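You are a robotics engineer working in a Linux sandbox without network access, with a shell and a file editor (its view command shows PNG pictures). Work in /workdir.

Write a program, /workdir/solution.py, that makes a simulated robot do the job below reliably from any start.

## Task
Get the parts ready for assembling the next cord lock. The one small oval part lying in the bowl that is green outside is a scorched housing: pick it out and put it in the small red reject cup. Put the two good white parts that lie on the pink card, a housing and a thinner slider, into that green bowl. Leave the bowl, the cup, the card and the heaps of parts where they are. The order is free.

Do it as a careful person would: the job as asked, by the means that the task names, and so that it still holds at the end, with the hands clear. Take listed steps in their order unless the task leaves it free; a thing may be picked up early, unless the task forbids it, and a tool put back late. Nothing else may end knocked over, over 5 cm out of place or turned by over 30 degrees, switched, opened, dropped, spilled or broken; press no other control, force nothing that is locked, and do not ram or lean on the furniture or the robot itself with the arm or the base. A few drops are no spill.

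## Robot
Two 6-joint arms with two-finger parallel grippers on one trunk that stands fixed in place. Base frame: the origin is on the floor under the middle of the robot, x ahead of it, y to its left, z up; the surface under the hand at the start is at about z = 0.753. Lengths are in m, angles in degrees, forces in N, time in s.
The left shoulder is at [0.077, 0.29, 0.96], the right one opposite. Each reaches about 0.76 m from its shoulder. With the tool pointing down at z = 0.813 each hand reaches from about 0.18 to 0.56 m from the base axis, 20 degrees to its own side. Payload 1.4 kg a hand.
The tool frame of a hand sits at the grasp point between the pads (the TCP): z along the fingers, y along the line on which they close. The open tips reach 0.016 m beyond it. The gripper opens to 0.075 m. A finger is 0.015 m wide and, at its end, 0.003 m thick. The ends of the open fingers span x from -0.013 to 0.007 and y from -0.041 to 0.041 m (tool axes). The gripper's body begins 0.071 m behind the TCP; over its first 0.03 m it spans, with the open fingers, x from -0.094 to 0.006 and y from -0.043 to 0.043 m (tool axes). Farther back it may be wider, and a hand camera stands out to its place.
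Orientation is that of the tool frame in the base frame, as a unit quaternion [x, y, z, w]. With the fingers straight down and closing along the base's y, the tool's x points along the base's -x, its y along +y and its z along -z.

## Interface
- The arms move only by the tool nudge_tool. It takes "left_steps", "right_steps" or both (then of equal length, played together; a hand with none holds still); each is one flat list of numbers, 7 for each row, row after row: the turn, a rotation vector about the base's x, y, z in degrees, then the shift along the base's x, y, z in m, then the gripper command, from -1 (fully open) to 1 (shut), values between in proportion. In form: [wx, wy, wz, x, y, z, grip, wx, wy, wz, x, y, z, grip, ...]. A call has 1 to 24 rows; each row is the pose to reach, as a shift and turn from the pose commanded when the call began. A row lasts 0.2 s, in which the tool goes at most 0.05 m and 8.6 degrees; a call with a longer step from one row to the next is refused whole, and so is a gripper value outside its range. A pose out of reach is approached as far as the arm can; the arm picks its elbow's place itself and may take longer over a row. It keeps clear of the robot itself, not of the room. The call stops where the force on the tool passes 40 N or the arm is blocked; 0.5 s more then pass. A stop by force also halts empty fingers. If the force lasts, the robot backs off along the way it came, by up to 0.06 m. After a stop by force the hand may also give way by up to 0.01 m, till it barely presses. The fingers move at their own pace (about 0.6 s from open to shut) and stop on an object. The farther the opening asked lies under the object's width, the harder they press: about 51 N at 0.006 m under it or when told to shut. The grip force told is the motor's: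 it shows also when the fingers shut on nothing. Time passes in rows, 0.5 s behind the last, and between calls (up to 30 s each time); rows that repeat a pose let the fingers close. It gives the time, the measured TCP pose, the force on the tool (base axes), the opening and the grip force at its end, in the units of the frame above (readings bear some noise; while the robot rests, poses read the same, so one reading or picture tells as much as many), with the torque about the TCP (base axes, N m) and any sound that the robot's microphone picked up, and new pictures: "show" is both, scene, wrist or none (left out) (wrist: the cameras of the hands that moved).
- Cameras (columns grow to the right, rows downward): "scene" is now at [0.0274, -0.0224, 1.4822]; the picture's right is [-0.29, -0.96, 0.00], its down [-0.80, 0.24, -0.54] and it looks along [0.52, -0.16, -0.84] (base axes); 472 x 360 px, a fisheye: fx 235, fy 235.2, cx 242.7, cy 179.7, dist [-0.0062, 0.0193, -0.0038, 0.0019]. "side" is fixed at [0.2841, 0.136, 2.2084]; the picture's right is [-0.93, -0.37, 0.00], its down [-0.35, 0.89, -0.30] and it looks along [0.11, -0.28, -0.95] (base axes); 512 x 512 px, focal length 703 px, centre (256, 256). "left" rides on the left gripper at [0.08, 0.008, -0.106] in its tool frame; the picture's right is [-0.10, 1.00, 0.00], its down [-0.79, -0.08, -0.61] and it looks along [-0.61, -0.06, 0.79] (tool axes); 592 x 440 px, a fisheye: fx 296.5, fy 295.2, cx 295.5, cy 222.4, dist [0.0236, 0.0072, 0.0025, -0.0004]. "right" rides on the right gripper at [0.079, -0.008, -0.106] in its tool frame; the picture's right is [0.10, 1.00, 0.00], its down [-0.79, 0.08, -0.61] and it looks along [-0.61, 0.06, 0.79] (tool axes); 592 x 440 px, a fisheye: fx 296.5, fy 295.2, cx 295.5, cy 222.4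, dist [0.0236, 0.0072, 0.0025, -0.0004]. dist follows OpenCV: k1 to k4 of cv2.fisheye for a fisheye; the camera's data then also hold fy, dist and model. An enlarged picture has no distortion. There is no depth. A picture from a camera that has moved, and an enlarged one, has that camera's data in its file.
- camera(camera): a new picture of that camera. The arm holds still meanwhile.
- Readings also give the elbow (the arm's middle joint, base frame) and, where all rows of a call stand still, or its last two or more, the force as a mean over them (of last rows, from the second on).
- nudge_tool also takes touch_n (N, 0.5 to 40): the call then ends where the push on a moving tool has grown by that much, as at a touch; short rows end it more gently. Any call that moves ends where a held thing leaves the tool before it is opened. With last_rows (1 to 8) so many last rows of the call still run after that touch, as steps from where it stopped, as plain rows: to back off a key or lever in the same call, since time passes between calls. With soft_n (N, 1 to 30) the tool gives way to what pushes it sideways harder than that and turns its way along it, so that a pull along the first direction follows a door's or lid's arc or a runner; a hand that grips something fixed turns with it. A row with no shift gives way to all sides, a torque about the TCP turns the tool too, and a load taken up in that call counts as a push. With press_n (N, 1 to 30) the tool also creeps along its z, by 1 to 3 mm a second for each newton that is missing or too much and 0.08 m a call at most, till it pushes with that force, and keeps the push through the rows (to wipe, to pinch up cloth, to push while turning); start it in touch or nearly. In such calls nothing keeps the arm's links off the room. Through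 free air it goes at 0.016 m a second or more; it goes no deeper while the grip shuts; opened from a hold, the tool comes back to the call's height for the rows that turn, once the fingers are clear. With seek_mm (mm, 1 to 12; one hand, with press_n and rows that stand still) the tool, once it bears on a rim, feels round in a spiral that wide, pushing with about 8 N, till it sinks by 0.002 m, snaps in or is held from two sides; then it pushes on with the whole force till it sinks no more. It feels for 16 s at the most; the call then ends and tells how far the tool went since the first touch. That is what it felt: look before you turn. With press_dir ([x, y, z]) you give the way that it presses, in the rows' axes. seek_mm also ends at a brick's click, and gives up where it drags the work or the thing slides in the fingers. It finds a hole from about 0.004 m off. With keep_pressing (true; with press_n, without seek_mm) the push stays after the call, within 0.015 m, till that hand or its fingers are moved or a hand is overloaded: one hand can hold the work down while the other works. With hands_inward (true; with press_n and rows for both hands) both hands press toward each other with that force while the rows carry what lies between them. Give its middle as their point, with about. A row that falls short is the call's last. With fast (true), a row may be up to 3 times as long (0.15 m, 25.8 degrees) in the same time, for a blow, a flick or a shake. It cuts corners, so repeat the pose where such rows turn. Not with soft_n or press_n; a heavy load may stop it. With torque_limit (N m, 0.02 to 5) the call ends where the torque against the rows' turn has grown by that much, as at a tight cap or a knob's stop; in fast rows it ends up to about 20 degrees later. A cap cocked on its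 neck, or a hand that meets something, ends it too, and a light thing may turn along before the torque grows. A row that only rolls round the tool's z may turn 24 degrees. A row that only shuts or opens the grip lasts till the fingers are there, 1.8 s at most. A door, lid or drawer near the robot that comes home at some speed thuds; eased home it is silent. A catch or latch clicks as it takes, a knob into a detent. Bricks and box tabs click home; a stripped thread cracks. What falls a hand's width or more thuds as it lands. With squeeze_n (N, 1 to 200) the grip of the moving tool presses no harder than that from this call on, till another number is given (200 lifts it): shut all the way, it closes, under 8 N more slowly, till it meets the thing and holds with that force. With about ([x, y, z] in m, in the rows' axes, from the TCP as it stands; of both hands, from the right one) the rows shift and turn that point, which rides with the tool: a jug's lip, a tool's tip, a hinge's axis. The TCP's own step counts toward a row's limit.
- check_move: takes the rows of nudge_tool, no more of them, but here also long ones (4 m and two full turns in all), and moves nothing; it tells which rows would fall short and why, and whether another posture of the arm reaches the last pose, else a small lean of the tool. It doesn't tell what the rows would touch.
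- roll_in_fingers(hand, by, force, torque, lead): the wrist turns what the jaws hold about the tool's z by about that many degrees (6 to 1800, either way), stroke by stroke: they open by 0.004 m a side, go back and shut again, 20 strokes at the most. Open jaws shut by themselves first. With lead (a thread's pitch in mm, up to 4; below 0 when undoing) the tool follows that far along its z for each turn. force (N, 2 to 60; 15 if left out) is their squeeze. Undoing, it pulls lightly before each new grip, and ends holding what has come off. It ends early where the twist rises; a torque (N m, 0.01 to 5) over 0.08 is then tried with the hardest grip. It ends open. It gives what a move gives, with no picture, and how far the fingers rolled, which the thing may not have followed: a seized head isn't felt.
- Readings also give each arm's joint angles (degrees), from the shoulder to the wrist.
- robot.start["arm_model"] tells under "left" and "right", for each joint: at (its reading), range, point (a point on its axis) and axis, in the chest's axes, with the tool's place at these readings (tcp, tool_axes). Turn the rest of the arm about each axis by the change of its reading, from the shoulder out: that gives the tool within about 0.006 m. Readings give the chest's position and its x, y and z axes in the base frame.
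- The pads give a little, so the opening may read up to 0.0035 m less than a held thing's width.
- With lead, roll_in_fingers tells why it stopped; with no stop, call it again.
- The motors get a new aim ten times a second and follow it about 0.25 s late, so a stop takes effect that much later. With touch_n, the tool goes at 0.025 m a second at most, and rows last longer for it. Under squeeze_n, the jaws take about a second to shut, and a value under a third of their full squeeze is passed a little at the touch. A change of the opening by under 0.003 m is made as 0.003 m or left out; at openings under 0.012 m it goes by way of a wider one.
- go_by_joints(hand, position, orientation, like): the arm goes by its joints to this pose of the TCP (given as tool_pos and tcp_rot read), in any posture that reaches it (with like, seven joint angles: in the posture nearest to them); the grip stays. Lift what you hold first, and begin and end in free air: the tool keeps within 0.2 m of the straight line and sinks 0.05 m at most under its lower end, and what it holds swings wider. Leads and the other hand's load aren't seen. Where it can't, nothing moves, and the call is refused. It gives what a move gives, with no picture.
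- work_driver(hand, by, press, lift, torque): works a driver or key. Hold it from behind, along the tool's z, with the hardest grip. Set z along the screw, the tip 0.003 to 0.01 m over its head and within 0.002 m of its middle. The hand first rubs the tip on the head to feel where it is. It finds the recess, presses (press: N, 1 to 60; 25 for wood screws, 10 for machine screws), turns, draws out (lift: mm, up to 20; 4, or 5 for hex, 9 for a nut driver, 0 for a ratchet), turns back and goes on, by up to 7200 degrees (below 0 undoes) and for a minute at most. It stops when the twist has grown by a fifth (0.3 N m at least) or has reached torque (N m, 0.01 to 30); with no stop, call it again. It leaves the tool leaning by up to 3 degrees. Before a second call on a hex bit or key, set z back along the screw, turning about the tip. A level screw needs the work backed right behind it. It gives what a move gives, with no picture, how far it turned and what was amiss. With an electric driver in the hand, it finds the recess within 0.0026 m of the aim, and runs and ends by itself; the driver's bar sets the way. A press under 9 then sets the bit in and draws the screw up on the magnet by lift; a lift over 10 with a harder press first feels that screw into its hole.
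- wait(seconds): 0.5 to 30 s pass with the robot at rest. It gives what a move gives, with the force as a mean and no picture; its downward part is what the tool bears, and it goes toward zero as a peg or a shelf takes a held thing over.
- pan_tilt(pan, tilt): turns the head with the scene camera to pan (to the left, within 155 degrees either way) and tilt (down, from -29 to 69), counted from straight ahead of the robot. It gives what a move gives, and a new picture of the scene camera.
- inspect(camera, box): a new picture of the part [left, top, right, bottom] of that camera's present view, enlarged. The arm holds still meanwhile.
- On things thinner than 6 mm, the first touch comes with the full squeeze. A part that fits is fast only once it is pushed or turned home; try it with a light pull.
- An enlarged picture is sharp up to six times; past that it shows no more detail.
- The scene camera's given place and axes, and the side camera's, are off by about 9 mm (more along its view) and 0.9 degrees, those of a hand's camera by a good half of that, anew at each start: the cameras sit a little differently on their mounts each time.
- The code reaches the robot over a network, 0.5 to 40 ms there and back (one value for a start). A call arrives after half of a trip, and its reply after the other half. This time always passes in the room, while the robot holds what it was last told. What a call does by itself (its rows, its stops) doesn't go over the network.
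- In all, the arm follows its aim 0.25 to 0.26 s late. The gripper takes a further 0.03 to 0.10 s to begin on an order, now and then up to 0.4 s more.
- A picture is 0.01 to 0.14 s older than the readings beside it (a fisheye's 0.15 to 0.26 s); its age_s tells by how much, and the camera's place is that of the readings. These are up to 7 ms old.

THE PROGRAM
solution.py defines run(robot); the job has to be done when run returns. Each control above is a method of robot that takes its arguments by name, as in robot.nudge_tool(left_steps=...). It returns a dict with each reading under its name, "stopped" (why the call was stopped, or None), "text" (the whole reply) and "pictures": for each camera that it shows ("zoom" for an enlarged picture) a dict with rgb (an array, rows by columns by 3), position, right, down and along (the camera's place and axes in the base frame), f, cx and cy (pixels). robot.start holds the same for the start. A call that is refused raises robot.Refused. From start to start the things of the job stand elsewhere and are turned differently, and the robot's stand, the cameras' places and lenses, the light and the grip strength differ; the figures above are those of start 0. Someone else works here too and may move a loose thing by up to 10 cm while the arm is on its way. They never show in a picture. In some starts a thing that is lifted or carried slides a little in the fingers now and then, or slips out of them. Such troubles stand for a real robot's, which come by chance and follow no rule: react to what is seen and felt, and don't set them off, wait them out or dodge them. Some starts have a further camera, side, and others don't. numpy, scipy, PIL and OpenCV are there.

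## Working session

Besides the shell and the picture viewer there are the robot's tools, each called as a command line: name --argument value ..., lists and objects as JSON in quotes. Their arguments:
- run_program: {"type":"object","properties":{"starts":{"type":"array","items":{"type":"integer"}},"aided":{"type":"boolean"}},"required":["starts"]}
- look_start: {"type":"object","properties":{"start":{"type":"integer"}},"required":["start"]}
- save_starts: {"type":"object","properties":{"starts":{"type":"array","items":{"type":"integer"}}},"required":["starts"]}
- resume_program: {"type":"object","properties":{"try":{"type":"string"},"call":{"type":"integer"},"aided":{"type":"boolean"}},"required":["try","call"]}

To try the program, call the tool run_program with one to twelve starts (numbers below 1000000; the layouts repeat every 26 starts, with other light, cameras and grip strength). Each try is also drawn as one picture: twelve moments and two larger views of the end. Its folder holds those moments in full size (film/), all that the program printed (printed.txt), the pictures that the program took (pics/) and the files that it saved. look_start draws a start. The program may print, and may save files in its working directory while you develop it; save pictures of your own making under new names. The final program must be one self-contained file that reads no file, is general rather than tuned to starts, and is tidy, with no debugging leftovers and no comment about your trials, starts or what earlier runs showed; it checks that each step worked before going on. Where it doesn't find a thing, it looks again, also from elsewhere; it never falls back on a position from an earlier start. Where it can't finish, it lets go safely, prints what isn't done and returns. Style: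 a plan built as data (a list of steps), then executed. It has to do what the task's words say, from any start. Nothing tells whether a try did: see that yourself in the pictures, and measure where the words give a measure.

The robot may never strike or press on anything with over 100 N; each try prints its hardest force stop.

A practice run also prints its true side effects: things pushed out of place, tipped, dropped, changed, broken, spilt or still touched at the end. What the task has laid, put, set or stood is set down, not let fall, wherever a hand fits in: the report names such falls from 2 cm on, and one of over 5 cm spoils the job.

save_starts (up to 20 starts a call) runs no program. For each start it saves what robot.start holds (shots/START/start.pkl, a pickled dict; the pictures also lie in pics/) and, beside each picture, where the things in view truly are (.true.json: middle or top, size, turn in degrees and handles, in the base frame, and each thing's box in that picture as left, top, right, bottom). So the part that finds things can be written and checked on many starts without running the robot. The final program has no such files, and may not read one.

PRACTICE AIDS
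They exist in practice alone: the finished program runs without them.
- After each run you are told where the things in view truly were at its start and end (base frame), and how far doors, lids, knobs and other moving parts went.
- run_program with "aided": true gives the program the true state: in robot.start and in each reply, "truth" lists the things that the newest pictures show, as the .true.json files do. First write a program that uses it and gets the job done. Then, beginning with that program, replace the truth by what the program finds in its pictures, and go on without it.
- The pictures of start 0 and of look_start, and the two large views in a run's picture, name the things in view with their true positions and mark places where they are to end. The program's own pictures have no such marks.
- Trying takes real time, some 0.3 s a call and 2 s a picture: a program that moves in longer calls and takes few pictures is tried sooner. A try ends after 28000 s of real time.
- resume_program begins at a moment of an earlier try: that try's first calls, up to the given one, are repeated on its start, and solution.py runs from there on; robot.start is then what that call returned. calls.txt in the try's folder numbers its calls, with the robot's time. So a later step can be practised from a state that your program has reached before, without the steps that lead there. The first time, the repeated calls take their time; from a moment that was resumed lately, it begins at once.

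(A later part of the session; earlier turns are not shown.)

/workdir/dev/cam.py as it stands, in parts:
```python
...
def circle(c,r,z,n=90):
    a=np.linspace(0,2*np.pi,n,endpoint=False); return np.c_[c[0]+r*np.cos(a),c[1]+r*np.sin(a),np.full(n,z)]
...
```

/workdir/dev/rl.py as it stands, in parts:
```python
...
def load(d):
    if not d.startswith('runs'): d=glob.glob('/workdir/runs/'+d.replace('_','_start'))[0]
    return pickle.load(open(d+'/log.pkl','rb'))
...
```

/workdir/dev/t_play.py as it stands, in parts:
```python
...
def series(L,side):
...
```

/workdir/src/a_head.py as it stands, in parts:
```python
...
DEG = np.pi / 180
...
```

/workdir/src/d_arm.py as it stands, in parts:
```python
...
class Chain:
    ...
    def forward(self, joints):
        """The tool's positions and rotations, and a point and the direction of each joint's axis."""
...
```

```bash
cd /workdir && cat src/b_vision.py && cat src/c_parts.py
```

```text
# ---------------------------------------------------------------- pictures

class View:
    """A picture with its camera's place and lens."""

    def __init__(self, picture):
        self.rgb = cv2.GaussianBlur(np.asarray(picture["rgb"], np.float32)[..., :3], (0, 0), 0.6)
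        self.position = np.array(picture["position"], float)
        axes = np.array([picture["right"], picture["down"], picture["along"]], float)
        self.axes = Rotation.from_matrix(axes.T).as_matrix()
        self.focal = np.array([picture["f"], picture.get("fy", picture["f"])], float)
        self.centre = np.array([picture["cx"], picture["cy"]], float)
        self.dist = np.array(picture["dist"]) if picture.get("model") == "fisheye" else None
        self.pivot = self.position
        self.clear = (cv2.blur(self.rgb.max(axis=2), (5, 5)) > 8).astype(np.uint8)
        self.clear = cv2.erode(self.clear, np.ones((5, 5), np.uint8), borderValue=0)
        self.cloth = np.zeros(3)

    def project(self, points):
        local = (np.asarray(points) - self.position) @ self.axes
        flat, depth = local[..., :2], local[..., 2:]
        if self.dist is None:
            return flat / np.maximum(depth, 1e-3) * self.focal + self.centre
        angle = np.arctan2(np.linalg.norm(flat, axis=-1, keepdims=True), depth)
        bent = angle * (1 + np.polyval([*self.dist[::-1], 0], np.minimum(angle, 1.6) ** 2))
        return unit(flat) * bent * self.focal + self.centre

    def corrected(self, error):
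        """The view after a tilt (about x and y, round its pivot) and a rise."""
        view, tilt = copy.copy(self), turn([error[0], error[1], 0.0])
        view.pivot = self.pivot + error[2] * UP
        view.position = view.pivot + tilt @ (self.position - self.pivot)
        view.axes = tilt @ self.axes
        return view

    def hide(self, points, margin):
        """Mark what the convex body of these points covers."""
        hull = cv2.convexHull(np.clip(self.project(points), -3000, 3000).astype(np.int32))
        cv2.fillPoly(self.clear, [hull], 0)
        cv2.polylines(self.clear, [hull], True, 0, 2 * margin)

    def sees(self, pixels):
        return map_coordinates(self.clear, [pixels[..., 1], pixels[..., 0]], order=0) > 0

    def tones(self, rgb):
        """Redness, blueness and brightness as logarithms, counted from the table cloth's."""
        red, green, blue = np.moveaxis(np.log(rgb + 4.0), -1, 0)
        return np.stack([red - green, blue - green, green], axis=-1) - self.cloth

    def tones_at(self, pixels):
        where = [pixels[..., 1], pixels[..., 0]]
        return self.tones(np.stack([map_coordinates(self.rgb[..., i], where, order=1, mode="nearest")
                                    for i in range(3)], axis=-1))

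    def balance(self, around):
        """Take the cloth's colour from the purple, darker part of the table round a point."""
        self.cloth = np.zeros(3)
        top = Sheet(self, around, 0.2, TABLE, 0.005)
        tones = top.tones[top.valid]
        if len(tones) > 50:
            tones = tones[tones[:, 2] <= np.percentile(tones[:, 2], 70)]
            self.cloth = np.median(tones[tones[:, 1] >= np.percentile(tones[:, 1], 40)], axis=0)
        return self


class Sheet:
    """A view redrawn on a square in space, level unless other axes are given for columns and rows."""

    def __init__(self, view, middle, half, level, step, axes=np.eye(3)):
        offsets = np.arange(-half, half + step / 2, step)
        offsets, middle = np.stack(np.meshgrid(offsets, offsets), axis=-1), at_level(middle[:2], level)
        self.step, self.half, self.axes, self.camera = step, half, axes, view.position
        self.grid, self.middle = offsets + middle[:2], axes @ (middle - view.position)
        pixels = np.clip(view.project(middle + offsets @ axes[:2]), -9999, 9999).astype(np.float32)
        self.valid = view.sees(pixels)
        rgb = view.rgb
        if self.valid.any():
            stride = np.median(np.minimum(*(np.linalg.norm(np.gradient(pixels, axis=i), axis=-1)
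                                            for i in (0, 1)))[self.valid])
            if stride > 1.5:
                rgb = cv2.GaussianBlur(rgb, (0, 0), 0.35 * float(stride))
        rgb = cv2.remap(rgb, pixels, None, cv2.INTER_LINEAR, borderMode=cv2.BORDER_REPLICATE)
        self.tones = view.tones(rgb).astype(np.float32)

    def flatten(self, points):
        """Where points in space show on this square, counted from its middle."""
        rays = (points - self.camera) @ self.axes.T
        return rays[..., :2] * self.middle[2] / rays[..., 2:] - self.middle[:2]

    def slopes(self, image, blur):
        """Gradient of an image of this square, per millimetre."""
        smooth = cv2.GaussianBlur(image, (0, 0), max(blur / self.step, 0.5))
        along_y, along_x = np.gradient(smooth, self.step * 1000)
        return np.stack([along_x, along_y], axis=-1) * self.valid[..., None]

    def gather(self, field, offsets, weights):
        """For every cell, the weighted sum of the field's channels at offsets from it."""
        reach = int(np.abs(offsets).max() / self.step) + 2
        cells = offsets / self.step + reach
        corner = np.floor(cells).astype(int)
        kernel = np.zeros((2 * reach + 1, 2 * reach + 1, field.shape[2]), np.float32)
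        for shift in ((0, 0), (0, 1), (1, 0), (1, 1)):
            share = np.prod(1 - np.abs(cells - corner - shift), axis=1, keepdims=True)
            np.add.at(kernel, (corner[:, 1] + shift[1], corner[:, 0] + shift[0]), share * weights)
        return sum(cv2.filter2D(np.ascontiguousarray(field[..., i], np.float32), -1,
                                np.ascontiguousarray(kernel[..., i]), borderType=cv2.BORDER_CONSTANT)
                   for i in range(field.shape[2]))

    def peaks(self, score, least, apart, most):
        """Cells (row, column) of the highest separate peaks."""
        score, found = score.copy(), []
        while len(found) < most and score.max() > least:
            found.append(np.unravel_index(score.argmax(), score.shape))
            score[np.linalg.norm(self.grid - self.grid[found[-1]], axis=-1) < apart] = -1
        return found


def frame(view, points):
    """A square box in the view's picture round the points; None if they lie outside."""
    pixels, size = view.project(points), np.array(view.rgb.shape[1::-1])
    low, high = np.clip(pixels.min(axis=0), 0, size), np.clip(pixels.max(axis=0), 0, size)
    if (high - low).min() < 12:
        return None
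    side = np.clip((high - low).max(), size[0] / 6, size[1])
    corner = np.clip((low + high - side) / 2, 0, size - side)
    return [int(value) for value in (*corner, *(corner + side))]


def whiteness(tones):
    """Brightness of the dimmer of red and green: low for the cloth and for both outsides."""
    return tones[..., 2] + np.minimum(tones[..., 0] + 0.1, 0)


def pinkness(tones):
    red, blue, bright = np.moveaxis(tones, -1, 0)
    return (red > 0.15) & (red < 0.62) & (np.abs(blue) < 0.22) & (bright > 0.3)


# ---------------------------------------------------------------- finding the bowl, cup and card

def vessel_guesses(view, vessel, around, reach):
    """Places where a bright ring of the vessel's size shows at the height of its rim."""
    top = Sheet(view, around, reach + vessel.radius, TABLE + vessel.height, 0.002)
    slopes = top.slopes(whiteness(top.tones), 0.002)
    field = slopes / (np.linalg.norm(slopes, axis=-1, keepdims=True) + 0.03)
    ring = heading(np.linspace(0, 2 * np.pi, 120, endpoint=False))
    score = np.max([top.gather(field, ring * vessel.radius * scale, -ring / len(ring))
                    for scale in (0.86, 0.93, 1.0, 1.07, 1.14)], axis=0)
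    return [np.append(top.grid[cell], 0.0) for cell in top.peaks(score, 0.2, vessel.radius / 2, 5)]


def card_guesses(view, around, reach):
    """Places of the card that fit the largest pink patches."""
    top = Sheet(view, around, reach + CARD.length / 2, TABLE + CARD.height, 0.0015)
    pink = (pinkness(top.tones) & top.valid).astype(np.uint8)
    pink = cv2.morphologyEx(pink, cv2.MORPH_OPEN, np.ones((3, 3), np.uint8))
    count, labels = cv2.connectedComponents(cv2.dilate(pink, np.ones((15, 15), np.uint8)))
    patches = sorted((top.grid[(labels == i) & (pink > 0)] for i in range(1, count)), key=len)
    guesses = []
    for patch in patches[:-3:-1]:
        if len(patch) * top.step ** 2 < 0.15 * CARD.length * CARD.width:
            continue
        middle, size, angle = cv2.minAreaRect((patch * 1000).astype(np.float32))
        size, yaw = np.array(size) / 1000, angle * DEG
        options = [(yaw, size), (yaw + np.pi / 2, size[::-1])]
        for yaw, size in sorted(options, key=lambda option: -option[1][0]):
            slack = (np.array([CARD.length, CARD.width]) - size) / 2
            if slack.min() < -0.016:
                continue
            shifts = [(-s, s) if s > 0.008 else (0.0,) for s in slack]
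            guesses += [np.append(np.array(middle) / 1000 + spin((a, b), yaw), yaw)
                        for a in shifts[0] for b in shifts[1]]
    return guesses


def trace_edges(view, thing, place, span):
    """Seek the thing's edge up to span (m) to both sides of its outline.

    Gives which points are in view, which have an edge, its pixels and the inward direction."""
    points, inward = outline(thing, place)
    pixels = view.project(points)
    along = unit(view.project(points + 0.001 * np.cross(UP, inward)) - pixels)
    across = along[:, ::-1] * [1, -1]
    scale = np.sum((view.project(points + 0.001 * inward) - pixels) * across, axis=1)
    across *= np.sign(scale)[:, None]
    width = np.clip(np.abs(scale) * span * 1000, 2.5, 30)
    steps = np.arange(-np.ceil(width.max()) - 2, np.ceil(width.max()) + 2.25, 0.5)
    probes = pixels[:, None] + steps[:, None] * across[:, None]
    tones = view.tones_at(probes)
    value = np.exp(tones[..., 0] + tones[..., 2] if thing is CARD else whiteness(tones))
    rise = (value[:, 4:] - value[:, :-4]) * (np.abs(steps[2:-2]) <= width[:, None])
    rise *= view.sees(probes)[:, 2:-2]
    if thing is CARD:
        rise *= np.roll(pinkness(tones), -4, axis=1)[:, 2:-2]
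    rows, best = np.arange(len(rise)), np.clip(rise.argmax(axis=1), 1, rise.shape[1] - 2)
    before, peak, after = (rise[rows, best + i] for i in (-1, 0, 1))
    offset = steps[2:-2][best] + np.clip((after - before) / (4 * (2 * peak - before - after) + 1e-6), -0.5, 0.5)
    seen = view.sees(pixels)
    return seen, seen & (peak > 0.22), pixels + offset[:, None] * across, across


def fit_landmarks(view, places, doubt, spans, error=(0.0, 0.0, 0.0)):
    """Fit the things' places, and the view's tilt and height, to the edges in the picture.

    doubt tells how far tilt and height may be off.  Gives the view's error, the places and,
    for each thing, the shares of its outline that lie on an edge and that are in view."""
    things = list(places)
    start = np.concatenate([error] + [places[thing] for thing in things])
    scale = np.concatenate([doubt] + [(0.1, 0.1, 1.0)] * len(things))
    anchor = np.concatenate([np.zeros(3), start[3:]])

    def misses(values):
        moved = view.corrected(values[:3])
        return [np.sum((moved.project(outline(thing, place)[0][found]) - pixels[found]) * across[found], axis=1)
                for thing, place, (_, found, pixels, across) in zip(things, values[3:].reshape(-1, 3), edges)]

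    def residuals(values):
        soft = max(0.5, span * 300)
        robust = [np.sign(m) * np.sqrt(np.log1p((m / soft) ** 2)) * soft / 1.2 for m in misses(values)]
        return np.concatenate(robust + [(values - anchor) / scale])

    values = start
    for span in spans:
        moved = view.corrected(values[:3])
        edges = [trace_edges(moved, thing, place, span)
                 for thing, place in zip(things, values[3:].reshape(-1, 3))]
        values = least_squares(residuals, values, x_scale=scale, max_nfev=8, ftol=1e-3).x
    shares = {thing: (np.sum(np.abs(miss) < 1.2) / len(seen), seen.mean())
              for thing, miss, (seen, *_) in zip(things, misses(values), edges)}
    return values[:3], dict(zip(things, values[3:].reshape(-1, 3))), shares


def outside_colour(view, vessel, place):
    """How strongly the vessel's own colour shows on and just under its rim."""
    points, inward = outline(vessel, place)
    probes = np.stack([view.project(points - inward * out - UP * down)
                       for out, down in ((0.0005, 0), (0.0012, 0.002), (0.001, 0.005), (0, 0.009))], axis=1)
    strength = (view.tones_at(probes)[..., :2] @ np.array(vessel.hue)) * view.sees(probes)
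    return np.percentile(strength.max(axis=1), 85)


def find_landmark(view, thing, around, reach, doubt, last=None):
    """The thing's place and the view's error that goes with it, or None."""

    def attempt(guess, spans):
        error, places, shares = fit_landmarks(view, {thing: guess}, doubt, spans)
        on_edge, in_view = shares[thing]
        if on_edge < 0.33 or on_edge < 0.55 * in_view or np.abs(error / doubt).max() > 4:
            return None
        if thing is not CARD and outside_colour(view.corrected(error), thing, places[thing]) < 0.45:
            return None
        return places[thing], error, on_edge / in_view

    best = None if last is None else attempt(last, (0.008, 0.004, 0.002))
    if best and best[2] > 0.7:
        return best[:2]
    guesses = card_guesses(view, around, reach) if thing is CARD else vessel_guesses(view, thing, around, reach)
    for guess in guesses:
        found = attempt(guess, (0.012, 0.007, 0.004, 0.002))
        if found and (best is None or found[2] > best[2]):
            best = found
        if best and best[2] > 0.7:
            break
    return best and best[:2]


def find_landmarks(view, known, around, doubt):
    """The view's error and the places of those landmarks that it shows."""
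    found = {}
    for thing in LANDMARKS:
        last = known.get(thing)
        middle, reach = (around, 0.32) if last is None else (last[:2], 0.14)
        result = find_landmark(view, thing, middle, reach, doubt, last)
        if result:
            found[thing] = result
    if not found:
        return np.zeros(3), {}
    error = np.mean([error for _, error in found.values()], axis=0)
    moved, places = view.corrected(error), {}
    for thing, (place, own_error) in found.items():
        own, middle = view.corrected(own_error), at_level(place[:2], TABLE + thing.height)
        ray = moved.axes @ own.axes.T @ (middle - own.position)
        places[thing] = np.append((moved.position + ray * (middle[2] - moved.position[2]) / ray[2])[:2], place[2])
    error, places, _ = fit_landmarks(view, places, doubt, (0.005, 0.003, 0.002), error)
    return error, places


# ---------------------------------------------------------------- finding the parts

FACE = 0.005        # height over the ground of the plane in which parts are sought
MATCH = 1.0         # least score of a part, of 2.5 for a perfect one


def edge_field(sheet, blur):
    """Per cell: direction of the edge (as a doubled angle) and slope of the brightness."""
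    slopes = np.stack([sheet.slopes(sheet.tones[..., 2], blur), 1.5 * sheet.slopes(sheet.tones[..., 0], 1.3 * blur)])
    x, y = slopes[..., 0], slopes[..., 1]
    window = np.ones((2 * int((0.0004 + blur) / sheet.step) + 1,) * 2, np.uint8)
    strongest = cv2.dilate((x * x + y * y).sum(axis=0), window) + 0.03 ** 2
    return np.stack([(x * x - y * y).sum(axis=0) / strongest, (2 * x * y).sum(axis=0) / strongest,
                     x[0] / np.sqrt(strongest), y[0] / np.sqrt(strongest)], axis=-1)


def slant(view, xy, z):
    """How far a point seems to shift in the plane z for each metre that it lies under it."""
    return (view.position[:2] - xy[:2]) / (view.position[2] - z)


@cache
def part_edges(part):
    """Points with outward normals: 48 on a part's rim, 12 on each hole and 12 on its cuts."""
    rim, ring = oval(part), circle((0, 0), 1.0, 12)
    points = [rim] + [ring * HOLE_RADIUS + (side * HOLE_OFFSET, part.hole_shift) for side in (-1, 1)]
    normals = [unit(np.roll(rim, -1, axis=0) - np.roll(rim, 1, axis=0))[:, ::-1] * [1, -1], ring, ring]
    for left, right, low, high in part.cuts:
        for y in np.linspace(low, high, 6 // len(part.cuts) + 2)[1:-1]:
            points.append([(left, y), (right, y)])
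            normals.append([(-1.0, 0.0), (1.0, 0.0)])
    return np.vstack(points), np.vstack(normals)


def part_pattern(sheet, part, place):
    """Where the edges of a part at (x, y, yaw, level) show on a sheet, and the edge field due there."""
    points, normals = (spin(each, place[2]) for each in part_edges(part))
    points = at_level(points + place[:2], place[3] + part.height - HOLE_DEPTH)
    toward = sheet.camera - points[:48]
    graze = np.arctan2(-np.sum(normals[:48] * toward[:, :2], axis=1), toward[:, 2])
    points[:48, :2] -= part.bevel * (1 - np.cos(graze))[:, None] * normals[:48]
    points[:48, 2] = place[3] + np.where(graze > 0, part.height - part.bevel, part.bevel) + part.bevel * np.sin(graze)
    offsets = sheet.flatten(points)
    x, y = unit(sheet.flatten(points + at_level(normals[:, ::-1] * [-1e-4, 1e-4], 0.0)) - offsets).T
    weights = np.stack([y * y - x * x, -2 * x * y, y, -x], axis=1)
    weights[:48] *= np.array([1, 1, 0, 0]) / 48
    weights[48:] *= np.array([0, 0, 1, 1]) / 24
    return offsets, weights


def part_guesses(view, around, reach, level, shapes):
    """Where the view looks most like one of the shapes (part, yaw): each part's best place there."""
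    top = Sheet(view, around, reach + 0.022, level + FACE, 0.0007)
    field = edge_field(top, 0.0007)
    scores = np.array([top.gather(field, *part_pattern(top, part, (*around[:2], yaw, level))) for part, yaw in shapes])
    best = scores.max(axis=0) * (np.linalg.norm(top.grid - around[:2], axis=-1) < reach)
    guesses = []
    for cell in top.peaks(best, 0.5, 0.012, 2 + int(reach / 0.02)):
        near = np.linalg.norm(top.grid - top.grid[cell], axis=-1) < 0.0045
        local = scores[:, near]
        guesses.append({shapes[i][0]: np.append(top.grid[near][local[i].argmax()], shapes[i][1])
                        for i in np.argsort(local.max(axis=1))})
    return guesses


def facing_sheet(view, xy, level):
    """The view round a part, on a square that faces the camera."""
    toward = unit(view.position - at_level(xy[:2], level + FACE))
    across = unit(np.cross(view.axes[:, 1], toward))
    return Sheet(view, xy, 0.022, level + FACE, 0.0002, np.array([across, np.cross(toward, across), toward]))


def part_votes(sheet, field, part, place):
    """How well a part's rim (of 1), its two holes and its cuts (of 0.5 each) match there."""
    offsets, weights = part_pattern(sheet, part, place)
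    cells = ((offsets + sheet.half) / sheet.step).T[::-1]
    votes = sum(map_coordinates(field[..., i], cells, order=1) * weights[:, i] for i in range(4))
    return np.add.reduceat(votes, (0, 48, 60, 72))


def fit_part(view, part, guess, level):
    """How well a part matches near a guess (x, y, yaw), and its place with the level that its size tells."""
    sheet = facing_sheet(view, guess, level)
    fields = [edge_field(sheet, blur) for blur in (0.0006, 0.00025)]
    moves, toward = np.zeros((4, 4)), sheet.axes[2]
    moves[:2, :2] = 0.0007 * (sheet.axes[:2, :2] - np.outer(sheet.axes[:2, 2], toward[:2] / toward[2]))
    moves[2, 2], moves[3, [0, 1, 3]] = 5 * DEG, 0.002 * toward

    def misfit(steps, start, field):
        place = start + steps @ moves
        return ((place[3] - level) / 0.015) ** 2 - part_votes(sheet, field, part, place).sum()

    fits = []
    for flip in (0, 1):
        start = np.append(guess + flip * np.append(spin((0, 2 * part.hole_shift), guess[2]), np.pi), level)
        steps = np.zeros(4)
        for field in fields:
            steps = minimize(misfit, steps, (start, field), method="Nelder-Mead",
                             options={"initial_simplex": steps + np.eye(5, 4), "maxfev": 80}).x
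        rim, *holes, cuts = part_votes(sheet, fields[-1], part, start + steps @ moves)
        fits.append((min(rim + 2 * min(holes) + cuts, 6 * rim), start + steps @ moves))
    return max(fits, key=lambda fit: fit[0])


def part_tones(view, part, place):
    """How red a part's upper face is, and how much darker and browner its darkest patches are."""
    face = np.vstack([oval(part, 72, inset) for inset in (0.0016, 0.0024, 0.0032)])
    from_hole = np.hypot(np.abs(face[:, 0]) - HOLE_OFFSET, face[:, 1] - part.hole_shift)
    face = spin(face[from_hole > HOLE_RADIUS + 0.0012], place[2]) + place[:2]
    pixels = view.project(at_level(face, place[3] + part.height))
    seen = view.sees(pixels)
    tones = uniform_filter1d(view.tones_at(pixels[seen] if seen.mean() > 0.3 else pixels), 3, axis=0)
    tones = tones[np.argsort(tones[:, 2])]
    red, blue, bright = tones[:len(tones) // 5].mean(axis=0) - tones[len(tones) // 2:].mean(axis=0)
    return np.median(tones[:, 0]), -bright, red - blue


def laid(view, part, place, level):
    """Where on that level a part lies whose face shows as at this place."""
    return place[:2] + (level - place[3]) * slant(view, place, place[3] + part.height)


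def ground(view, places, guess, level):
    """The vessel, if any, in which a guess made for that level lies, and the level that is there."""
    shift = slant(view, guess, level + FACE)
    for vessel in (vessel for vessel in VESSELS if vessel in places):
        if distance(guess[:2] + (TABLE + vessel.height - level - FACE) * shift, places[vessel]) < vessel.radius:
            off = distance(guess[:2] + (TABLE + vessel.floor - level) * shift, places[vessel])
            wall = np.interp(min(off, 0.65 * vessel.radius), *np.transpose(vessel.wall))
            return vessel, TABLE + max(vessel.floor, wall)
    return None, GROUND


def find_parts(view, places, around, reach, level):
    """The parts that a view shows near a point, best match first."""
    shapes = [(HOUSING, yaw * DEG) for yaw in range(0, 180, 15)] + [(SLIDER, yaw * DEG) for yaw in range(0, 360, 18)]
    spots = []
    for guesses in part_guesses(view, around, reach, level, shapes):
        vessel, floor = ground(view, places, guesses[HOUSING], level)
        moved = np.append((floor - level) * slant(view, guesses[HOUSING], level + FACE), 0.0)
        score, place, part = max(((*fit_part(view, part, guess + moved, floor), part)
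                                  for part, guess in guesses.items()), key=lambda fit: fit[0])
        red, darker, browner = part_tones(view, part, place)
        if score < MATCH or not -0.4 < red < 0.2:
            continue
        if vessel is CUP:
            part = SCORCHED if part is HOUSING else REJECT
        elif part is HOUSING and darker > 0.27 and browner > 0.045:
            part = SCORCHED
        spots.append(Spot(part, laid(view, part, place, floor), place[2], floor, vessel, score))
    spots.sort(key=lambda spot: -spot.score)
    return [spot for i, spot in enumerate(spots) if all(distance(spot.xy, other.xy) > 0.013 for other in spots[:i])]


def track_part(view, spot, reach):
    """The spot of a known part, measured again; None if the view doesn't show it."""
    shapes = [(spot.part, spot.yaw + swing * DEG) for swing in range(-20, 21, 10)]
    fits = [fit_part(view, spot.part, guesses[spot.part], spot.level)
            for guesses in part_guesses(view, spot.xy, reach, spot.level, shapes)]
    score, place = max(fits, key=lambda fit: fit[0], default=(0.0, None))
    if score < MATCH:
        return None
    return replace(spot, xy=laid(view, spot.part, place, spot.level), yaw=place[2], score=score)


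def find_apex(view, point, root):
    """The pixel where a dark finger ends against a bright ground, near the point; or None."""
    middle = view.project(point)
    ahead = unit(middle - view.project(root))
    per_metre = view.focal[0] / np.linalg.norm(point - view.position)
    rows, columns = np.indices(view.rgb.shape[:2])
    offsets = (np.stack([columns, rows], axis=-1) - middle) / per_metre
    window, along = np.linalg.norm(offsets, axis=-1) < 0.015, offsets @ ahead
    bright = np.log(cv2.GaussianBlur(view.rgb[..., 1], (0, 0), 1.0) + 4.0)
    low, high = np.percentile(bright[window], (2, 60))
    count, labels = cv2.connectedComponents((window & (bright < (low + 1.5 * high) / 2.5)).astype(np.uint8))
    if count < 2 or high - low < 0.35:
        return None
    finger = labels == 1 + np.bincount(labels[along < -0.008], minlength=count)[1:].argmax()
    end = finger & (along > along[finger].max() - 0.0005)
    offset = offsets[end].mean(axis=0)
    if np.linalg.norm(offset) > 0.012 or np.ptp(offsets[end] @ (ahead[::-1] * [1, -1])) > 0.005:
        return None
    return middle + offset * per_metre
```

```bash
cd /workdir && cat dev/build.sh dev/devlog.py dev/sn.sh dev/x.sh dev/x_shake.py dev/rl.py; ls runs | tail -30; ls dev
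```

```text
#!/bin/bash
# build.sh [dev]
cd /workdir
python - "$1" <<'P'
import glob,sys
s='\n\n\n'.join(open(f).read().strip('\n') for f in sorted(glob.glob('src/*.py')))+'\n'
if sys.argv[1]=='dev': s+=open('dev/devlog.py').read()
open('solution.py','w').write(s); compile(s,'solution.py','exec'); print(s.count('\n'),'lines')
P


# ===== DEV ONLY =====
import pickle, time, traceback
np.set_printoptions(precision=1, suppress=True, linewidth=200)
LOG, TXT, NOW = [], [], [0.0]
def note(*a):
    TXT.append('%3d %5.1f ' % (len(LOG) - 1, NOW[0]) + ' '.join(str(x) for x in a))
def slim(r):
    r = dict(r)
    if r.get('pictures'):
        r['pictures'] = {k: {**p, 'rgb': cv2.imencode('.png', np.ascontiguousarray(p['rgb']))[1]} for k, p in r['pictures'].items()}
    return r
class Proxy:
    def __init__(s, robot):
        s.r, s.start, s.Refused = robot, robot.start, robot.Refused
        LOG.append(('start', {}, slim(robot.start), None))
    def __getattr__(s, name):
        def call(**k):
            r = getattr(s.r, name)(**k)
            NOW[0] = r.get('time_s', NOW[0])
            j = JOB[0]
            LOG.append((name, k, slim(r), dict(side=j.arm.side, tilt=j.arm.tilt.copy(), shift=j.arm.shift, mount=j.arm.mount.copy(), reply={k: v for k, v in j.arm.reply.items() if k not in ('pictures', 'truth')}, cal=j.arm.calibrated, lev=j.arm.levelled, cloth=j.cloth, places={t.name: p for t, p in j.places.items()})))
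            return r
        return call
JOB = [None]
def wrap(cls, name, before=None, after=None):
    f = getattr(cls, name)
    def g(self, *a, **k):
        state = before(self, *a, **k) if before else None
        try:
            out = f(self, *a, **k)
        except (Mishap, GiveUp) as e:
            if not getattr(e, 'noted', 0): note('!!', name, e); e.noted = 1
            raise
        if after: after(self, out, state, *a, **k)
        return out
    setattr(cls, name, g)
mm = lambda v: np.round(np.asarray(v) * 1000, 1)
def sp(s): return f'{s.part.name[:8]}@{mm(s.xy)} {s.yaw / DEG % 180:.0f} {s.vessel.name[-4:] if s.vessel else "-"} {s.score:.2f}'
def st(s): return s and f'{s.arm.side} yaw {(s.yaw / DEG + 180) % 360 - 180:.0f} lean {s.lean / DEG:.0f} op {s.opening * 1000:.0f} off {mm(s.offset)} cost {s.cost:.1f}'
wrap(Job, '__init__', after=lambda j, *a: JOB.__setitem__(0, j))
wrap(Job, 'look', after=lambda j, o, s, **k: note('look', j.arm.side, 'tilt', turn_vector(j.arm.tilt)[:2] / DEG, 'shift', mm(j.arm.shift), *[f'{t.name[-4:]}{mm(p[:2])}' for t, p in o.items()]))
wrap(Job, 'overlook', after=lambda j, o, s, *a: note('overlook', *[f'{t.name[-4:]}{mm(p[:2])}' for t, p in j.places.items()]))
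wrap(Job, 'parts_near', after=lambda j, o, s, xy, reach, level: (note('parts', mm(xy), reach, '|', ' | '.join(map(sp, o))), LOG[-1][3].update(near=(xy, reach, level))))
wrap(Job, 'track', after=lambda j, o, s, spot: (note('track', 'LOST' if o is spot else sp(o), 'from heel', mm(spin(o.xy - (j.arm.position + j.arm.rotation @ HEEL)[:2], -np.arctan2(*(-j.arm.rotation[1::-1, 0]))))), LOG[-1][3].update(near=(spot.xy, 0.012, spot.level), track=(spot.part.name, spot.yaw))))
wrap(Job, 'plan_grasp', after=lambda j, o, s, *a: note('GRASP', st(o)))
wrap(Job, 'set_down', before=lambda j, stance, spot: note('RELEASE', st(stance)))
for n in ('pick_up', 'put_in', 'locate', 'visit', 'recover', 'lay_aside'): wrap(Job, n, before=lambda j, *a, n=n: note('--', n))
wrap(Arm, 'calibrate', after=lambda a, o, s: note('calibrate', a.side, a.calibrated, mm(a.mount)))
wrap(Arm, 'nudge', before=lambda a, *x, **k: a.position, after=lambda a, o, p, shift, twist=(0, 0, 0), **k: note('   nudge', mm(shift), 'got', mm(a.position - p), 'tw', np.round(np.array(twist) / DEG, 1), 'tip z %.1f' % ((a.tip_height - TABLE) * 1000), 'F', a.reading('contact_force'), 'op %.1f' % (a.opening * 1000)))
wrap(Arm, 'travel', after=lambda a, o, s, pose: note('  travel', a.side, mm(pose[0]), 'miss', mm(a.miss(pose)[0]), a.reading('joint angles')))
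wrap(Arm, 'touch_down', after=lambda a, o, s, pose: note('TOUCH miss', mm(a.miss(pose)[0]), np.round(a.miss(pose)[1] / DEG, 1)))
wrap(Arm, 'feel_ground', after=lambda a, o, s, l: note('feel', mm(a.mount)))
wrap(Job, 'straddle', after=lambda j, o, s, spot, g: note('STRADDLE', mm(spin(j.arm.miss(g.pose(o.xy, o.stop))[0][:2], -g.yaw))))
wrap(Arm, 'play')
wrap(Arm, 'shut', after=lambda a, o, s: note('SHUT', mm(a.opening), a.reading('gripper_force')))
_run = run
def run(robot):
    t = time.time()
    try:
        _run(Proxy(robot))
    except Exception:
        TXT.append(traceback.format_exc()); print(TXT[-1][-900:])
    finally:
        print('robot s %.0f, calls %d, real s %.0f' % (NOW[0], len(LOG), time.time() - t))
        pickle.dump(LOG, open('log.pkl', 'wb')); open('notes.txt', 'w').write('\n'.join(TXT) + '\n')
#!/bin/bash
# short notes
for r in "$@"; do echo "== $r"; grep -vE "nudge|travel|TOUCH|feel|look |parts |track |-- " /workdir/runs/${r/_/_start}/notes.txt | cut -c1-170; done
#!/bin/bash
cd /workdir; dev/build.sh dev; cat dev/$1.py >> solution.py; echo "$2" >> solution.py

def rel(job, spot):
    a = job.arm
    return mm(spin(spot.xy - (a.position + a.rotation @ HEEL)[:2], -np.arctan2(*(-a.rotation[1::-1, 0]))))
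PART = [SLIDER]
def trial(job, yaw, lean, ahead=0, sq=3, speed=0.035, legs=6):
    arm = job.arm
    spot = job.spots[PART[0]]
    if abs(spot.xy - job.places[CARD][:2])[1] > 0.06 or abs(spot.xy - job.places[CARD][:2])[0] > 0.036: raise GiveUp('off card')
    opts = [o for o in grasp_options(spot) if o[1] >= lean * DEG - 0.01 and np.cos(o[0] - yaw * DEG) > 0.7]
    g = best_stance(arm, spot, opts, job.places, job.neighbours)
    if g is None: return print('no stance', yaw, lean)
    g = replace(g, offset=heading(g.yaw) * ahead / 1000)
    note('TRIAL', st(g))
    arm.open(g.opening)
    if np.linalg.norm(arm.miss(g.pose(spot.xy, spot.stop))[1]) > 12 * DEG or distance(arm.position, spot.xy) > 0.03 or arm.tip_height > HOVER - 0.02:
        arm.travel(g.pose(spot.xy, HOVER)); job.look(); spot = job.sight(spot, 0.04)
    spot = job.straddle(spot, g); job.spots[PART[0]] = spot; load = Load(spot, g)
    out = [f'{PART[0].name[:4]} Y{yaw} L{g.lean / DEG:.0f} {rel(job, spot)}']
    n = -1; home = job.places[CARD][:2] + (0, 0.0 if PART[0] is SLIDER else 0.04)
    try:
        arm.open(load.width - 0.002)
        arm.grip = 1.0; arm.nudge(np.zeros(3), squeeze_n=sq)
        out.append('%.1f/%.0f' % (arm.opening * 1000, arm.reading('gripper_force')))
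        t = job.track(spot); out.append('%s' % rel(job, t) if t is not spot else 'unseen')
        if arm.opening > 0.005:
            arm.nudge(UP * 0.03, pace=0.004); arm.lift(spot.stop + 0.022)
            ops = []
            for n in range(legs):
                goal = home + (0, 0.005 if n % 2 else -0.035) * np.array(1 if PART[0] is SLIDER else -0.5)
                arm.nudge(arm.miss(g.pose(goal, spot.stop + 0.02))[0], pace=speed / 5); ops.append(round(arm.opening * 1000, 1))
            job.close_view(arm.position[:2], 0.012, spot.stop + 0.02)
            spot = replace(spot, xy=home)
            arm.settle(g.pose(spot.xy, spot.stop + 0.015), 0.005)
            arm.touch_down(g.pose(spot.xy, spot.stop)); out.append('OK')
    except Mishap as e:
        out.append(f'LOST in leg {n}'); spot = replace(spot, xy=arm.position[:2]); arm.rest()
    print(' | '.join(out))
    arm.open(g.opening); arm.lift(spot.stop + 0.03)
    job.spots[PART[0]] = job.sight(spot, 0.04)
def _run(robot):
    job = Job(robot); job.survey(); job.go_look(job.places[CARD], job.places[CARD]); job.calibrate(); job.locate(SLIDER, CARD, CARD)
    for part, *t in TRIALS(job.places[CARD]):
        if part is not PART[0]: PART[0] = part; job.locate(part, CARD, CARD)
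        try: trial(job, *t)
        except Mishap as e: print(t, e); job.recover(); job.locate(part, CARD, CARD)
"""replay helpers"""
import sys,pickle,glob,time; sys.path.insert(0,'/workdir/dev')
exec('\n\n'.join(open(f).read() for f in sorted(glob.glob('/workdir/src/*.py'))))
from mont import mont
np.set_printoptions(precision=2,suppress=True,linewidth=200)
def fat(r):
    r=dict(r)
    if r.get('pictures'): r['pictures']={k:{**p,'rgb':cv2.imdecode(p['rgb'],1)} for k,p in r['pictures'].items()}
    return r
def load(d):
    if not d.startswith('runs'): d=glob.glob('/workdir/runs/'+d.replace('_','_start'))[0]
    return pickle.load(open(d+'/log.pkl','rb'))
class Rb: pass
def arm_at(L,i):
    s=L[i][3]; r=Rb(); r.start=fat(L[0][2]); a=Arm(r,s['side']); a.tilt,a.shift,a.mount,a.reply,a.calibrated,a.levelled=s['tilt'],s['shift'] if 'shift' in s else s['rise']*UP,s['mount'],s['reply'],s['cal'],s['lev']
    return a
def places_at(L,i): return {t:L[i][3]['places'][t.name] for t in LANDMARKS if t.name in L[i][3]['places']}
def view_at(L,i):
    pic=list(fat(L[i][2])['pictures'].values())[0]; v=arm_at(L,i).view(pic); v.cloth=L[i][3]['cloth']; return v
def img(L,i,mask=True):
    v=view_at(L,i); im=list(fat(L[i][2])['pictures'].values())[0]['rgb'][...,::-1].copy()
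    if mask: im[cv2.Canny(v.clear*255,50,100)>0]=(0,255,0)
    return im,v
SH=[(HOUSING, yaw * DEG) for yaw in range(0, 180, 15)] + [(SLIDER, yaw * DEG) for yaw in range(0, 360, 18)]
def explain(L,i,least=0.6):
    im,v=img(L,i); xy,reach,level=L[i][3]['near']; P=places_at(L,i)
    for G in part_guesses(v,xy,reach,level,SH):
        ves,fl=ground(v,P,G[HOUSING],level); mv=np.append((fl-level)*slant(v,G[HOUSING],level+FACE),0)
        F=sorted([(*fit_part(v,p,g+mv,fl),p) for p,g in G.items()],key=lambda f:-f[0]); sc,pl,part=F[0]; tone,blot,con=part_tones(v,part,pl,fl)
        if sc>least:
            print(i,f'{part.name[-7:]} {np.round(pl[:2]*1000,1)} {pl[2]/DEG%180:.0f} s{sc:.2f}/{F[1][0]:.2f} {tone} b{blot:.2f} c{con:.2f}',ves and ves.name)
            off,_=part_pattern(part,pl[2],slant(v,pl,fl+FACE))
            for p in v.project(at_level(off+pl[:2],fl+FACE)): cv2.circle(im,tuple(np.round(p).astype(int)),1,(0,0,255),-1)
    return im
if __name__=='__main__':
    L=load(sys.argv[1]); idx=[int(a) for a in sys.argv[2:]]
    mont([explain(L,i) if 'near' in L[i][3] else img(L,i)[0] for i in idx],'/workdir/dev/m1.png',3,0.9,idx)
012_start4
013_start13
013_start4
014_start6
015_start6
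016_start11
016_start4
017_start11
017_start4
018_start11
018_start4
019_start0
019_start11
019_start16
019_start19
019_start3
019_start7
020_start16
021_start16
022_start16
023_start16
024_start16
025_start16
025_start2
026_start12
026_start15
026_start18
026_start23
027_start11
027_start20
G.npy
build.sh
cam.py
cols.py
cstat.py
devlog.py
e1.py
e2.py
e3.py
e4.py
geo.py
jerr.py
jstat.py
kfit.py
kin.py
lib0.py
m1.png
m2.png
m3.png
mk.sh
mkset.py
mont.py
o1.txt
o2.txt
ov.py
pose.py
rl.py
sn.sh
solution_dev019.py
summ.py
t_creep.py
t_crop.py
t_crop2.py
t_find.py
t_fit.py
t_head.py
t_held.py
t_land.py
t_ov.py
t_part.py
t_pic.py
t_play.py
t_play2.py
t_rect.py
t_shape.py
t_shape2.py
t_shift.py
t_stat.py
t_tip.py
t_touch.py
t_touch2.py
t_track.py
x.sh
x_grip.py
x_lean.py
x_map.py
x_pop.py
x_shake.py
x_side.py
y_creep.py
```

```bash
cd /workdir && ls -la runs/*/log.pkl | awk '{print $5, $9}'; cat dev/t_play2.py; nproc; df -h /workdir | tail -1
```

```text
21685992 runs/003_start0/log.pkl
10753147 runs/004_start0/log.pkl
22993699 runs/005_start0/log.pkl
24568055 runs/005_start10/log.pkl
26141860 runs/005_start13/log.pkl
24567488 runs/005_start4/log.pkl
26142380 runs/005_start5/log.pkl
26142538 runs/005_start9/log.pkl
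3053578 runs/006_start0/log.pkl
3053627 runs/006_start2/log.pkl
35984135 runs/008_start0/log.pkl
25707091 runs/008_start11/log.pkl
16284193 runs/009_start13/log.pkl
24947462 runs/009_start4/log.pkl
5327337 runs/010_start4/log.pkl
5355332 runs/011_start4/log.pkl
11420002 runs/012_start4/log.pkl
21397514 runs/013_start13/log.pkl
19189254 runs/013_start4/log.pkl
14976748 runs/014_start6/log.pkl
5790354 runs/015_start6/log.pkl
6824282 runs/016_start11/log.pkl
36316570 runs/016_start4/log.pkl
10597690 runs/017_start11/log.pkl
37448742 runs/017_start4/log.pkl
13173767 runs/018_start11/log.pkl
35918290 runs/018_start4/log.pkl
24655438 runs/019_start0/log.pkl
25197761 runs/019_start11/log.pkl
20954199 runs/019_start16/log.pkl
17904276 runs/019_start19/log.pkl
20315172 runs/019_start3/log.pkl
26049705 runs/019_start7/log.pkl
31942496 runs/025_start16/log.pkl
36596082 runs/025_start2/log.pkl
29310557 runs/027_start11/log.pkl
import sys; sys.path.insert(0,'dev')
from t_play import *
for run in '027_11:right 019_16:right 019_0:right 019_3:right 019_7:right 019_11:left 013_13:right'.split():
    L=load(run.split(':')[0]); side=run.split(':')[1]; I,Cq,Mq,P,F,ch=series(L,side)
    Q=np.array([L[i][2][side+'_joint angles'] for i in I])[:,ch.used]; MF=np.array([L[i][2].get(side+'_mean force',[0,0,0]) for i in I]); del L
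    d=np.diff(Q,axis=0,prepend=Q[:1]); ok=(Mq[:,2]>20)&(Cq[:,2]>20); free=(P[:,2]>0.782)&ok
    pos,rot,pts,axes=ch.forward(Mq*DEG); Jv=np.cross(axes,pos[:,None]-pts)
    tau=-(np.einsum('njk,nk->nj',Jv,F[:,:3])+np.einsum('njk,nk->nj',axes,F[:,3:]))
    print(run,'Q-Mq sd',(Q-Mq)[ok].std(0))
    for name,E in (('tau',tau),('C-Q',Cq-Q)):
        dl,mid,sd=[],[],[]
        for j in range(6):
            up,dn=E[free&(d[:,j]>0.3),j],E[free&(d[:,j]<-0.3),j]
            dl.append((up.mean()-dn.mean())/2); mid.append((up.mean()+dn.mean())/2); sd.append(np.concatenate([up-up.mean(),dn-dn.mean()]).std())
        print('  ',name,np.array(dl),'mid',np.round(mid,1),'sd',np.round(sd,2))
    if run=='019_7:right':
        for k in range(40,62): print(I[k],np.round(d[k],1),np.round((Cq-Mq)[k],1),np.round((Cq-Q)[k],1),np.round(tau[k,:4],1),int(P[k,2]*1000))
2
/dev/vda        252G  2.6G   79G   4% /
```

```bash
cd /workdir && cat dev/t_play.py; timeout 500 python dev/t_play2.py | grep -v "^[0-9]* \["
```

```text
import sys; sys.path.insert(0,'dev')
from rl import *
def series(L,side):
    st=fat(L[0][2]); ch=Chain(st,side)
    p=np.array(st[side+'_tool_pos']); R=Rotation.from_quat(st[side+'_tcp_rot']).as_matrix()
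    C,M,I,F=[(p,R)],[(p,R)],[0],[np.zeros(6)]
    for i,(n,k,r,s) in enumerate(L):
        if n=='nudge_tool' and side+'_steps' in k:
            row=np.array(k[side+'_steps'][-7:]); m=(np.array(r[side+'_tool_pos']),Rotation.from_quat(r[side+'_tcp_rot']).as_matrix())
            p=p+row[3:6]; R=turn(row[:3]*DEG)@R
            if r['stopped'] or 'out of reach' in r['text']: break
            C.append((p,R)); M.append(m); I.append(i); F.append(np.append(r[side+'_contact_force'],r[side+'_ft_torque']))
    ik=lambda X: ch.solve(np.array([x[0] for x in X]),np.array([x[1] for x in X]))[0]/DEG
    return np.array(I),ik(C),ik(M),np.array([m[0] for m in M]),np.array(F),ch
if __name__=='__main__':
    runs=sys.argv[1:]; W,H=760,170; im=np.full((6*H,W*len(runs),3),255,np.uint8)
    for c,run in enumerate(runs):
        I,Cq,Mq,P,F,ch=series(load(run.split(':')[0]),run.split(':')[1])
        d=np.diff(Mq,axis=0,prepend=Mq[:1]); E=Cq-Mq
        for j in range(6):
            Y=lambda v:int(j*H+H/2-v*H/7); X=lambda k:int(c*W+20+k*(W-30)/len(I))
            for v in range(-3,4): cv2.line(im,(c*W+15,Y(v)),(c*W+W-5,Y(v)),(200,200,200) if v else (0,0,0)); cv2.putText(im,str(v),(c*W,Y(v)+4),0,0.35,(0,0,0))
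            for k in range(len(I)):
                cv2.circle(im,(X(k),Y(E[k,j])),2 if P[k,2]<0.776 else 4,(0,0,255) if d[k,j]>0.3 else (255,0,0) if d[k,j]<-0.3 else (130,130,130),-1)
    cv2.imwrite('dev/m1.png',im)
027_11:right Q-Mq sd [0.04 0.09 0.17 0.14 0.06 0.05]
   tau [ 0.33  0.15  0.93 -0.52 -0.06  0.08] mid [ 0.3 -0.5 -0.3 -0.4 -0.1  0.1] sd [0.31 0.82 0.81 0.88 0.17 0.12]
   C-Q [0.15 0.93 0.33 0.4  0.24 0.19] mid [-0.  -0.2  0.1 -0.2 -0.  -0.1] sd [0.16 0.3  0.49 0.47 0.25 0.16]
019_16:right Q-Mq sd [0.04 0.08 0.15 0.1  0.06 0.05]
   tau [ 0.13  0.15  0.72 -0.32 -0.02  0.08] mid [-0.  -0.3 -0.2 -0.3  0.  -0. ] sd [0.23 0.67 0.82 0.89 0.13 0.13]
   C-Q [0.22 0.84 0.35 0.26 0.27 0.27] mid [ 0.  -0.2  0.1 -0.1 -0.1  0.1] sd [0.13 0.31 0.57 0.4  0.17 0.16]
019_0:right Q-Mq sd [0.04 0.1  0.2  0.13 0.05 0.06]
   tau [ 0.18  0.19  0.66 -0.12  0.02  0.1 ] mid [-0.  -0.4 -0.3 -0.4  0.  -0. ] sd [0.19 0.65 0.69 0.81 0.11 0.1 ]
   C-Q [0.16 0.67 0.03 0.14 0.19 0.27] mid [-0.  -0.2  0.2 -0.2  0.   0. ] sd [0.13 0.55 0.74 0.52 0.27 0.15]
019_3:right Q-Mq sd [0.04 0.08 0.15 0.11 0.06 0.06]
   tau [ 0.12  0.05  0.39 -0.02  0.02  0.12] mid [-0.   0.   0.2  0.1  0.  -0.1] sd [0.24 0.68 1.04 1.   0.08 0.11]
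   C-Q [0.12 0.7  0.36 0.33 0.21 0.27] mid [-0.   0.  -0.1  0.  -0.1 -0.1] sd [0.14 0.4  0.78 0.48 0.13 0.23]
019_7:right Q-Mq sd [0.04 0.12 0.22 0.15 0.05 0.06]
   tau [ 0.19  0.34  0.47 -0.12 -0.    0.01] mid [ 0.  -0.   0.   0.1  0.  -0. ] sd [0.18 0.67 0.84 0.8  0.1  0.1 ]
   C-Q [0.13 0.7  0.18 0.14 0.26 0.3 ] mid [-0.  -0.2  0.2 -0.2 -0.  -0.1] sd [0.12 0.66 1.05 0.56 0.22 0.17]
019_11:left Q-Mq sd [0.03 0.12 0.21 0.15 0.06 0.05]
   tau [ 0.11 -0.2   0.47  0.36 -0.05 -0.02] mid [ 0.1 -0.2 -0.2 -0.2 -0.  -0. ] sd [0.42 0.62 0.98 0.9  0.12 0.12]
   C-Q [0.19 0.51 0.2  0.17 0.23 0.33] mid [-0.  -0.1 -0.1 -0.1 -0.1 -0. ] sd [0.11 0.51 0.74 0.48 0.32 0.15]
013_13:right Q-Mq sd [0.03 0.13 0.27 0.17 0.05 0.05]
   tau [ 0.15 -0.01  0.68 -0.05  0.05  0.04] mid [ 0.1 -0.3 -0.3 -0.5 -0.  -0. ] sd [0.19 0.88 0.94 0.99 0.05 0.17]
   C-Q [0.14 0.73 0.59 0.23 0.02 0.31] mid [-0.   0.  -0.   0.1 -0.1 -0. ] sd [0.11 0.56 0.72 0.44 0.29 0.09]
```

```bash
cd /workdir && cat > dev/t_lag.py <<'E'
import sys; sys.path.insert(0,'dev')
from t_play import *
W,H=500,330; runs='027_11:right 019_16:right 019_0:right 019_3:right 019_7:right 019_11:left 025_2:right 013_13:right 019_19:right'.split()
im=np.full((3*H,3*W,3),255,np.uint8)
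for c,run in enumerate(runs):
    L=load(run.split(':')[0]); side=run.split(':')[1]; I,Cq,Mq,P,F,ch=series(L,side)
    if c==0: print([k for k in L[I[5]][2] if 'right' in k]); print(L[I[30]][2]['text'][:900])
    C=ch.forward(Cq*DEG)[0]; lag=(C-P)[:,2]*1000; dz=np.diff(P[:,2],prepend=0)*1000; dc=np.diff(C[:,2],prepend=0)*1000
    x0,y0=c%3*W,c//3*H
    X=lambda v:int(x0+W*0.7+v*7); Y=lambda v:int(y0+H*0.7-v*12)
    for v in range(-40,21,10): cv2.line(im,(X(v),y0+5),(X(v),y0+H-5),(200,200,200) if v else (0,0,0))
    for v in range(-5,20,5): cv2.line(im,(x0+5,Y(v)),(x0+W-5,Y(v)),(200,200,200) if v else (0,0,0))
    cv2.putText(im,run,(x0+10,y0+20),0,0.5,(0,0,0))
    for k in range(1,len(I)):
        if abs(dc[k]+6)<0.3: cv2.circle(im,(X(lag[k]),Y(F[k,2])),3,(0,160,0) if dz[k]<-2.5 else (0,0,255),-1)
cv2.imwrite('dev/m1.png',im)
E
timeout 500 python dev/t_lag.py
```

```text
['right_tool_pos', 'right_tcp_rot', 'right_contact_force', 'right_mean force', 'right_ft_torque', 'right_opening', 'right_gripper_force', 'right_joint angles', 'right_elbow', "right joints allow a turn about the tool's z of"]
time_s: 62.5
left_tool_pos: [0.2555, 0.4209, 1.0276]
left_tcp_rot: [-0.003, 1.0, 0.002, -0.002]
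left_contact_force: [1.7, 1.6, 1.4]
left_mean force: [2.84, 0.8, 1.4]
left_ft_torque: [0.03, 0.01, 0.03]
left_opening: 0.075
left_gripper_force: 0.0
left_joint angles: [-26.7, 0.0, 0.0, 93.7, 86.3, 90.3, -26.4]
left_elbow: [0.0781, 0.3089, 1.224]
right_tool_pos: [0.6378, 0.0078, 0.808]
right_tcp_rot: [0.016, 0.922, 0.021, 0.387]
right_contact_force: [-7.3, -5.7, 0.2]
right_mean force: [-11.6, -7.69, 1.5]
right_ft_torque: [0.0, -0.03, 0.02]
right_opening: 0.0221
right_gripper_force: 6.0
right_joint angles: [31.6, 74.5, 0.0, 33.7, 30.1, 110.6, 25.7]
right_elbow: [0.2939, -0.156, 1.031]
right joints allow a turn about the tool's z of: [90.0, -20.0]
chest position: [-0.0001, 0.0, 0.96]
chest axes: [[1.0, 0.0, 0.0], [0.0, 1.0, 0.0], [0.0, 0.0, 1.0]]
head pan, tilt: [-6.7, 62.8]
```

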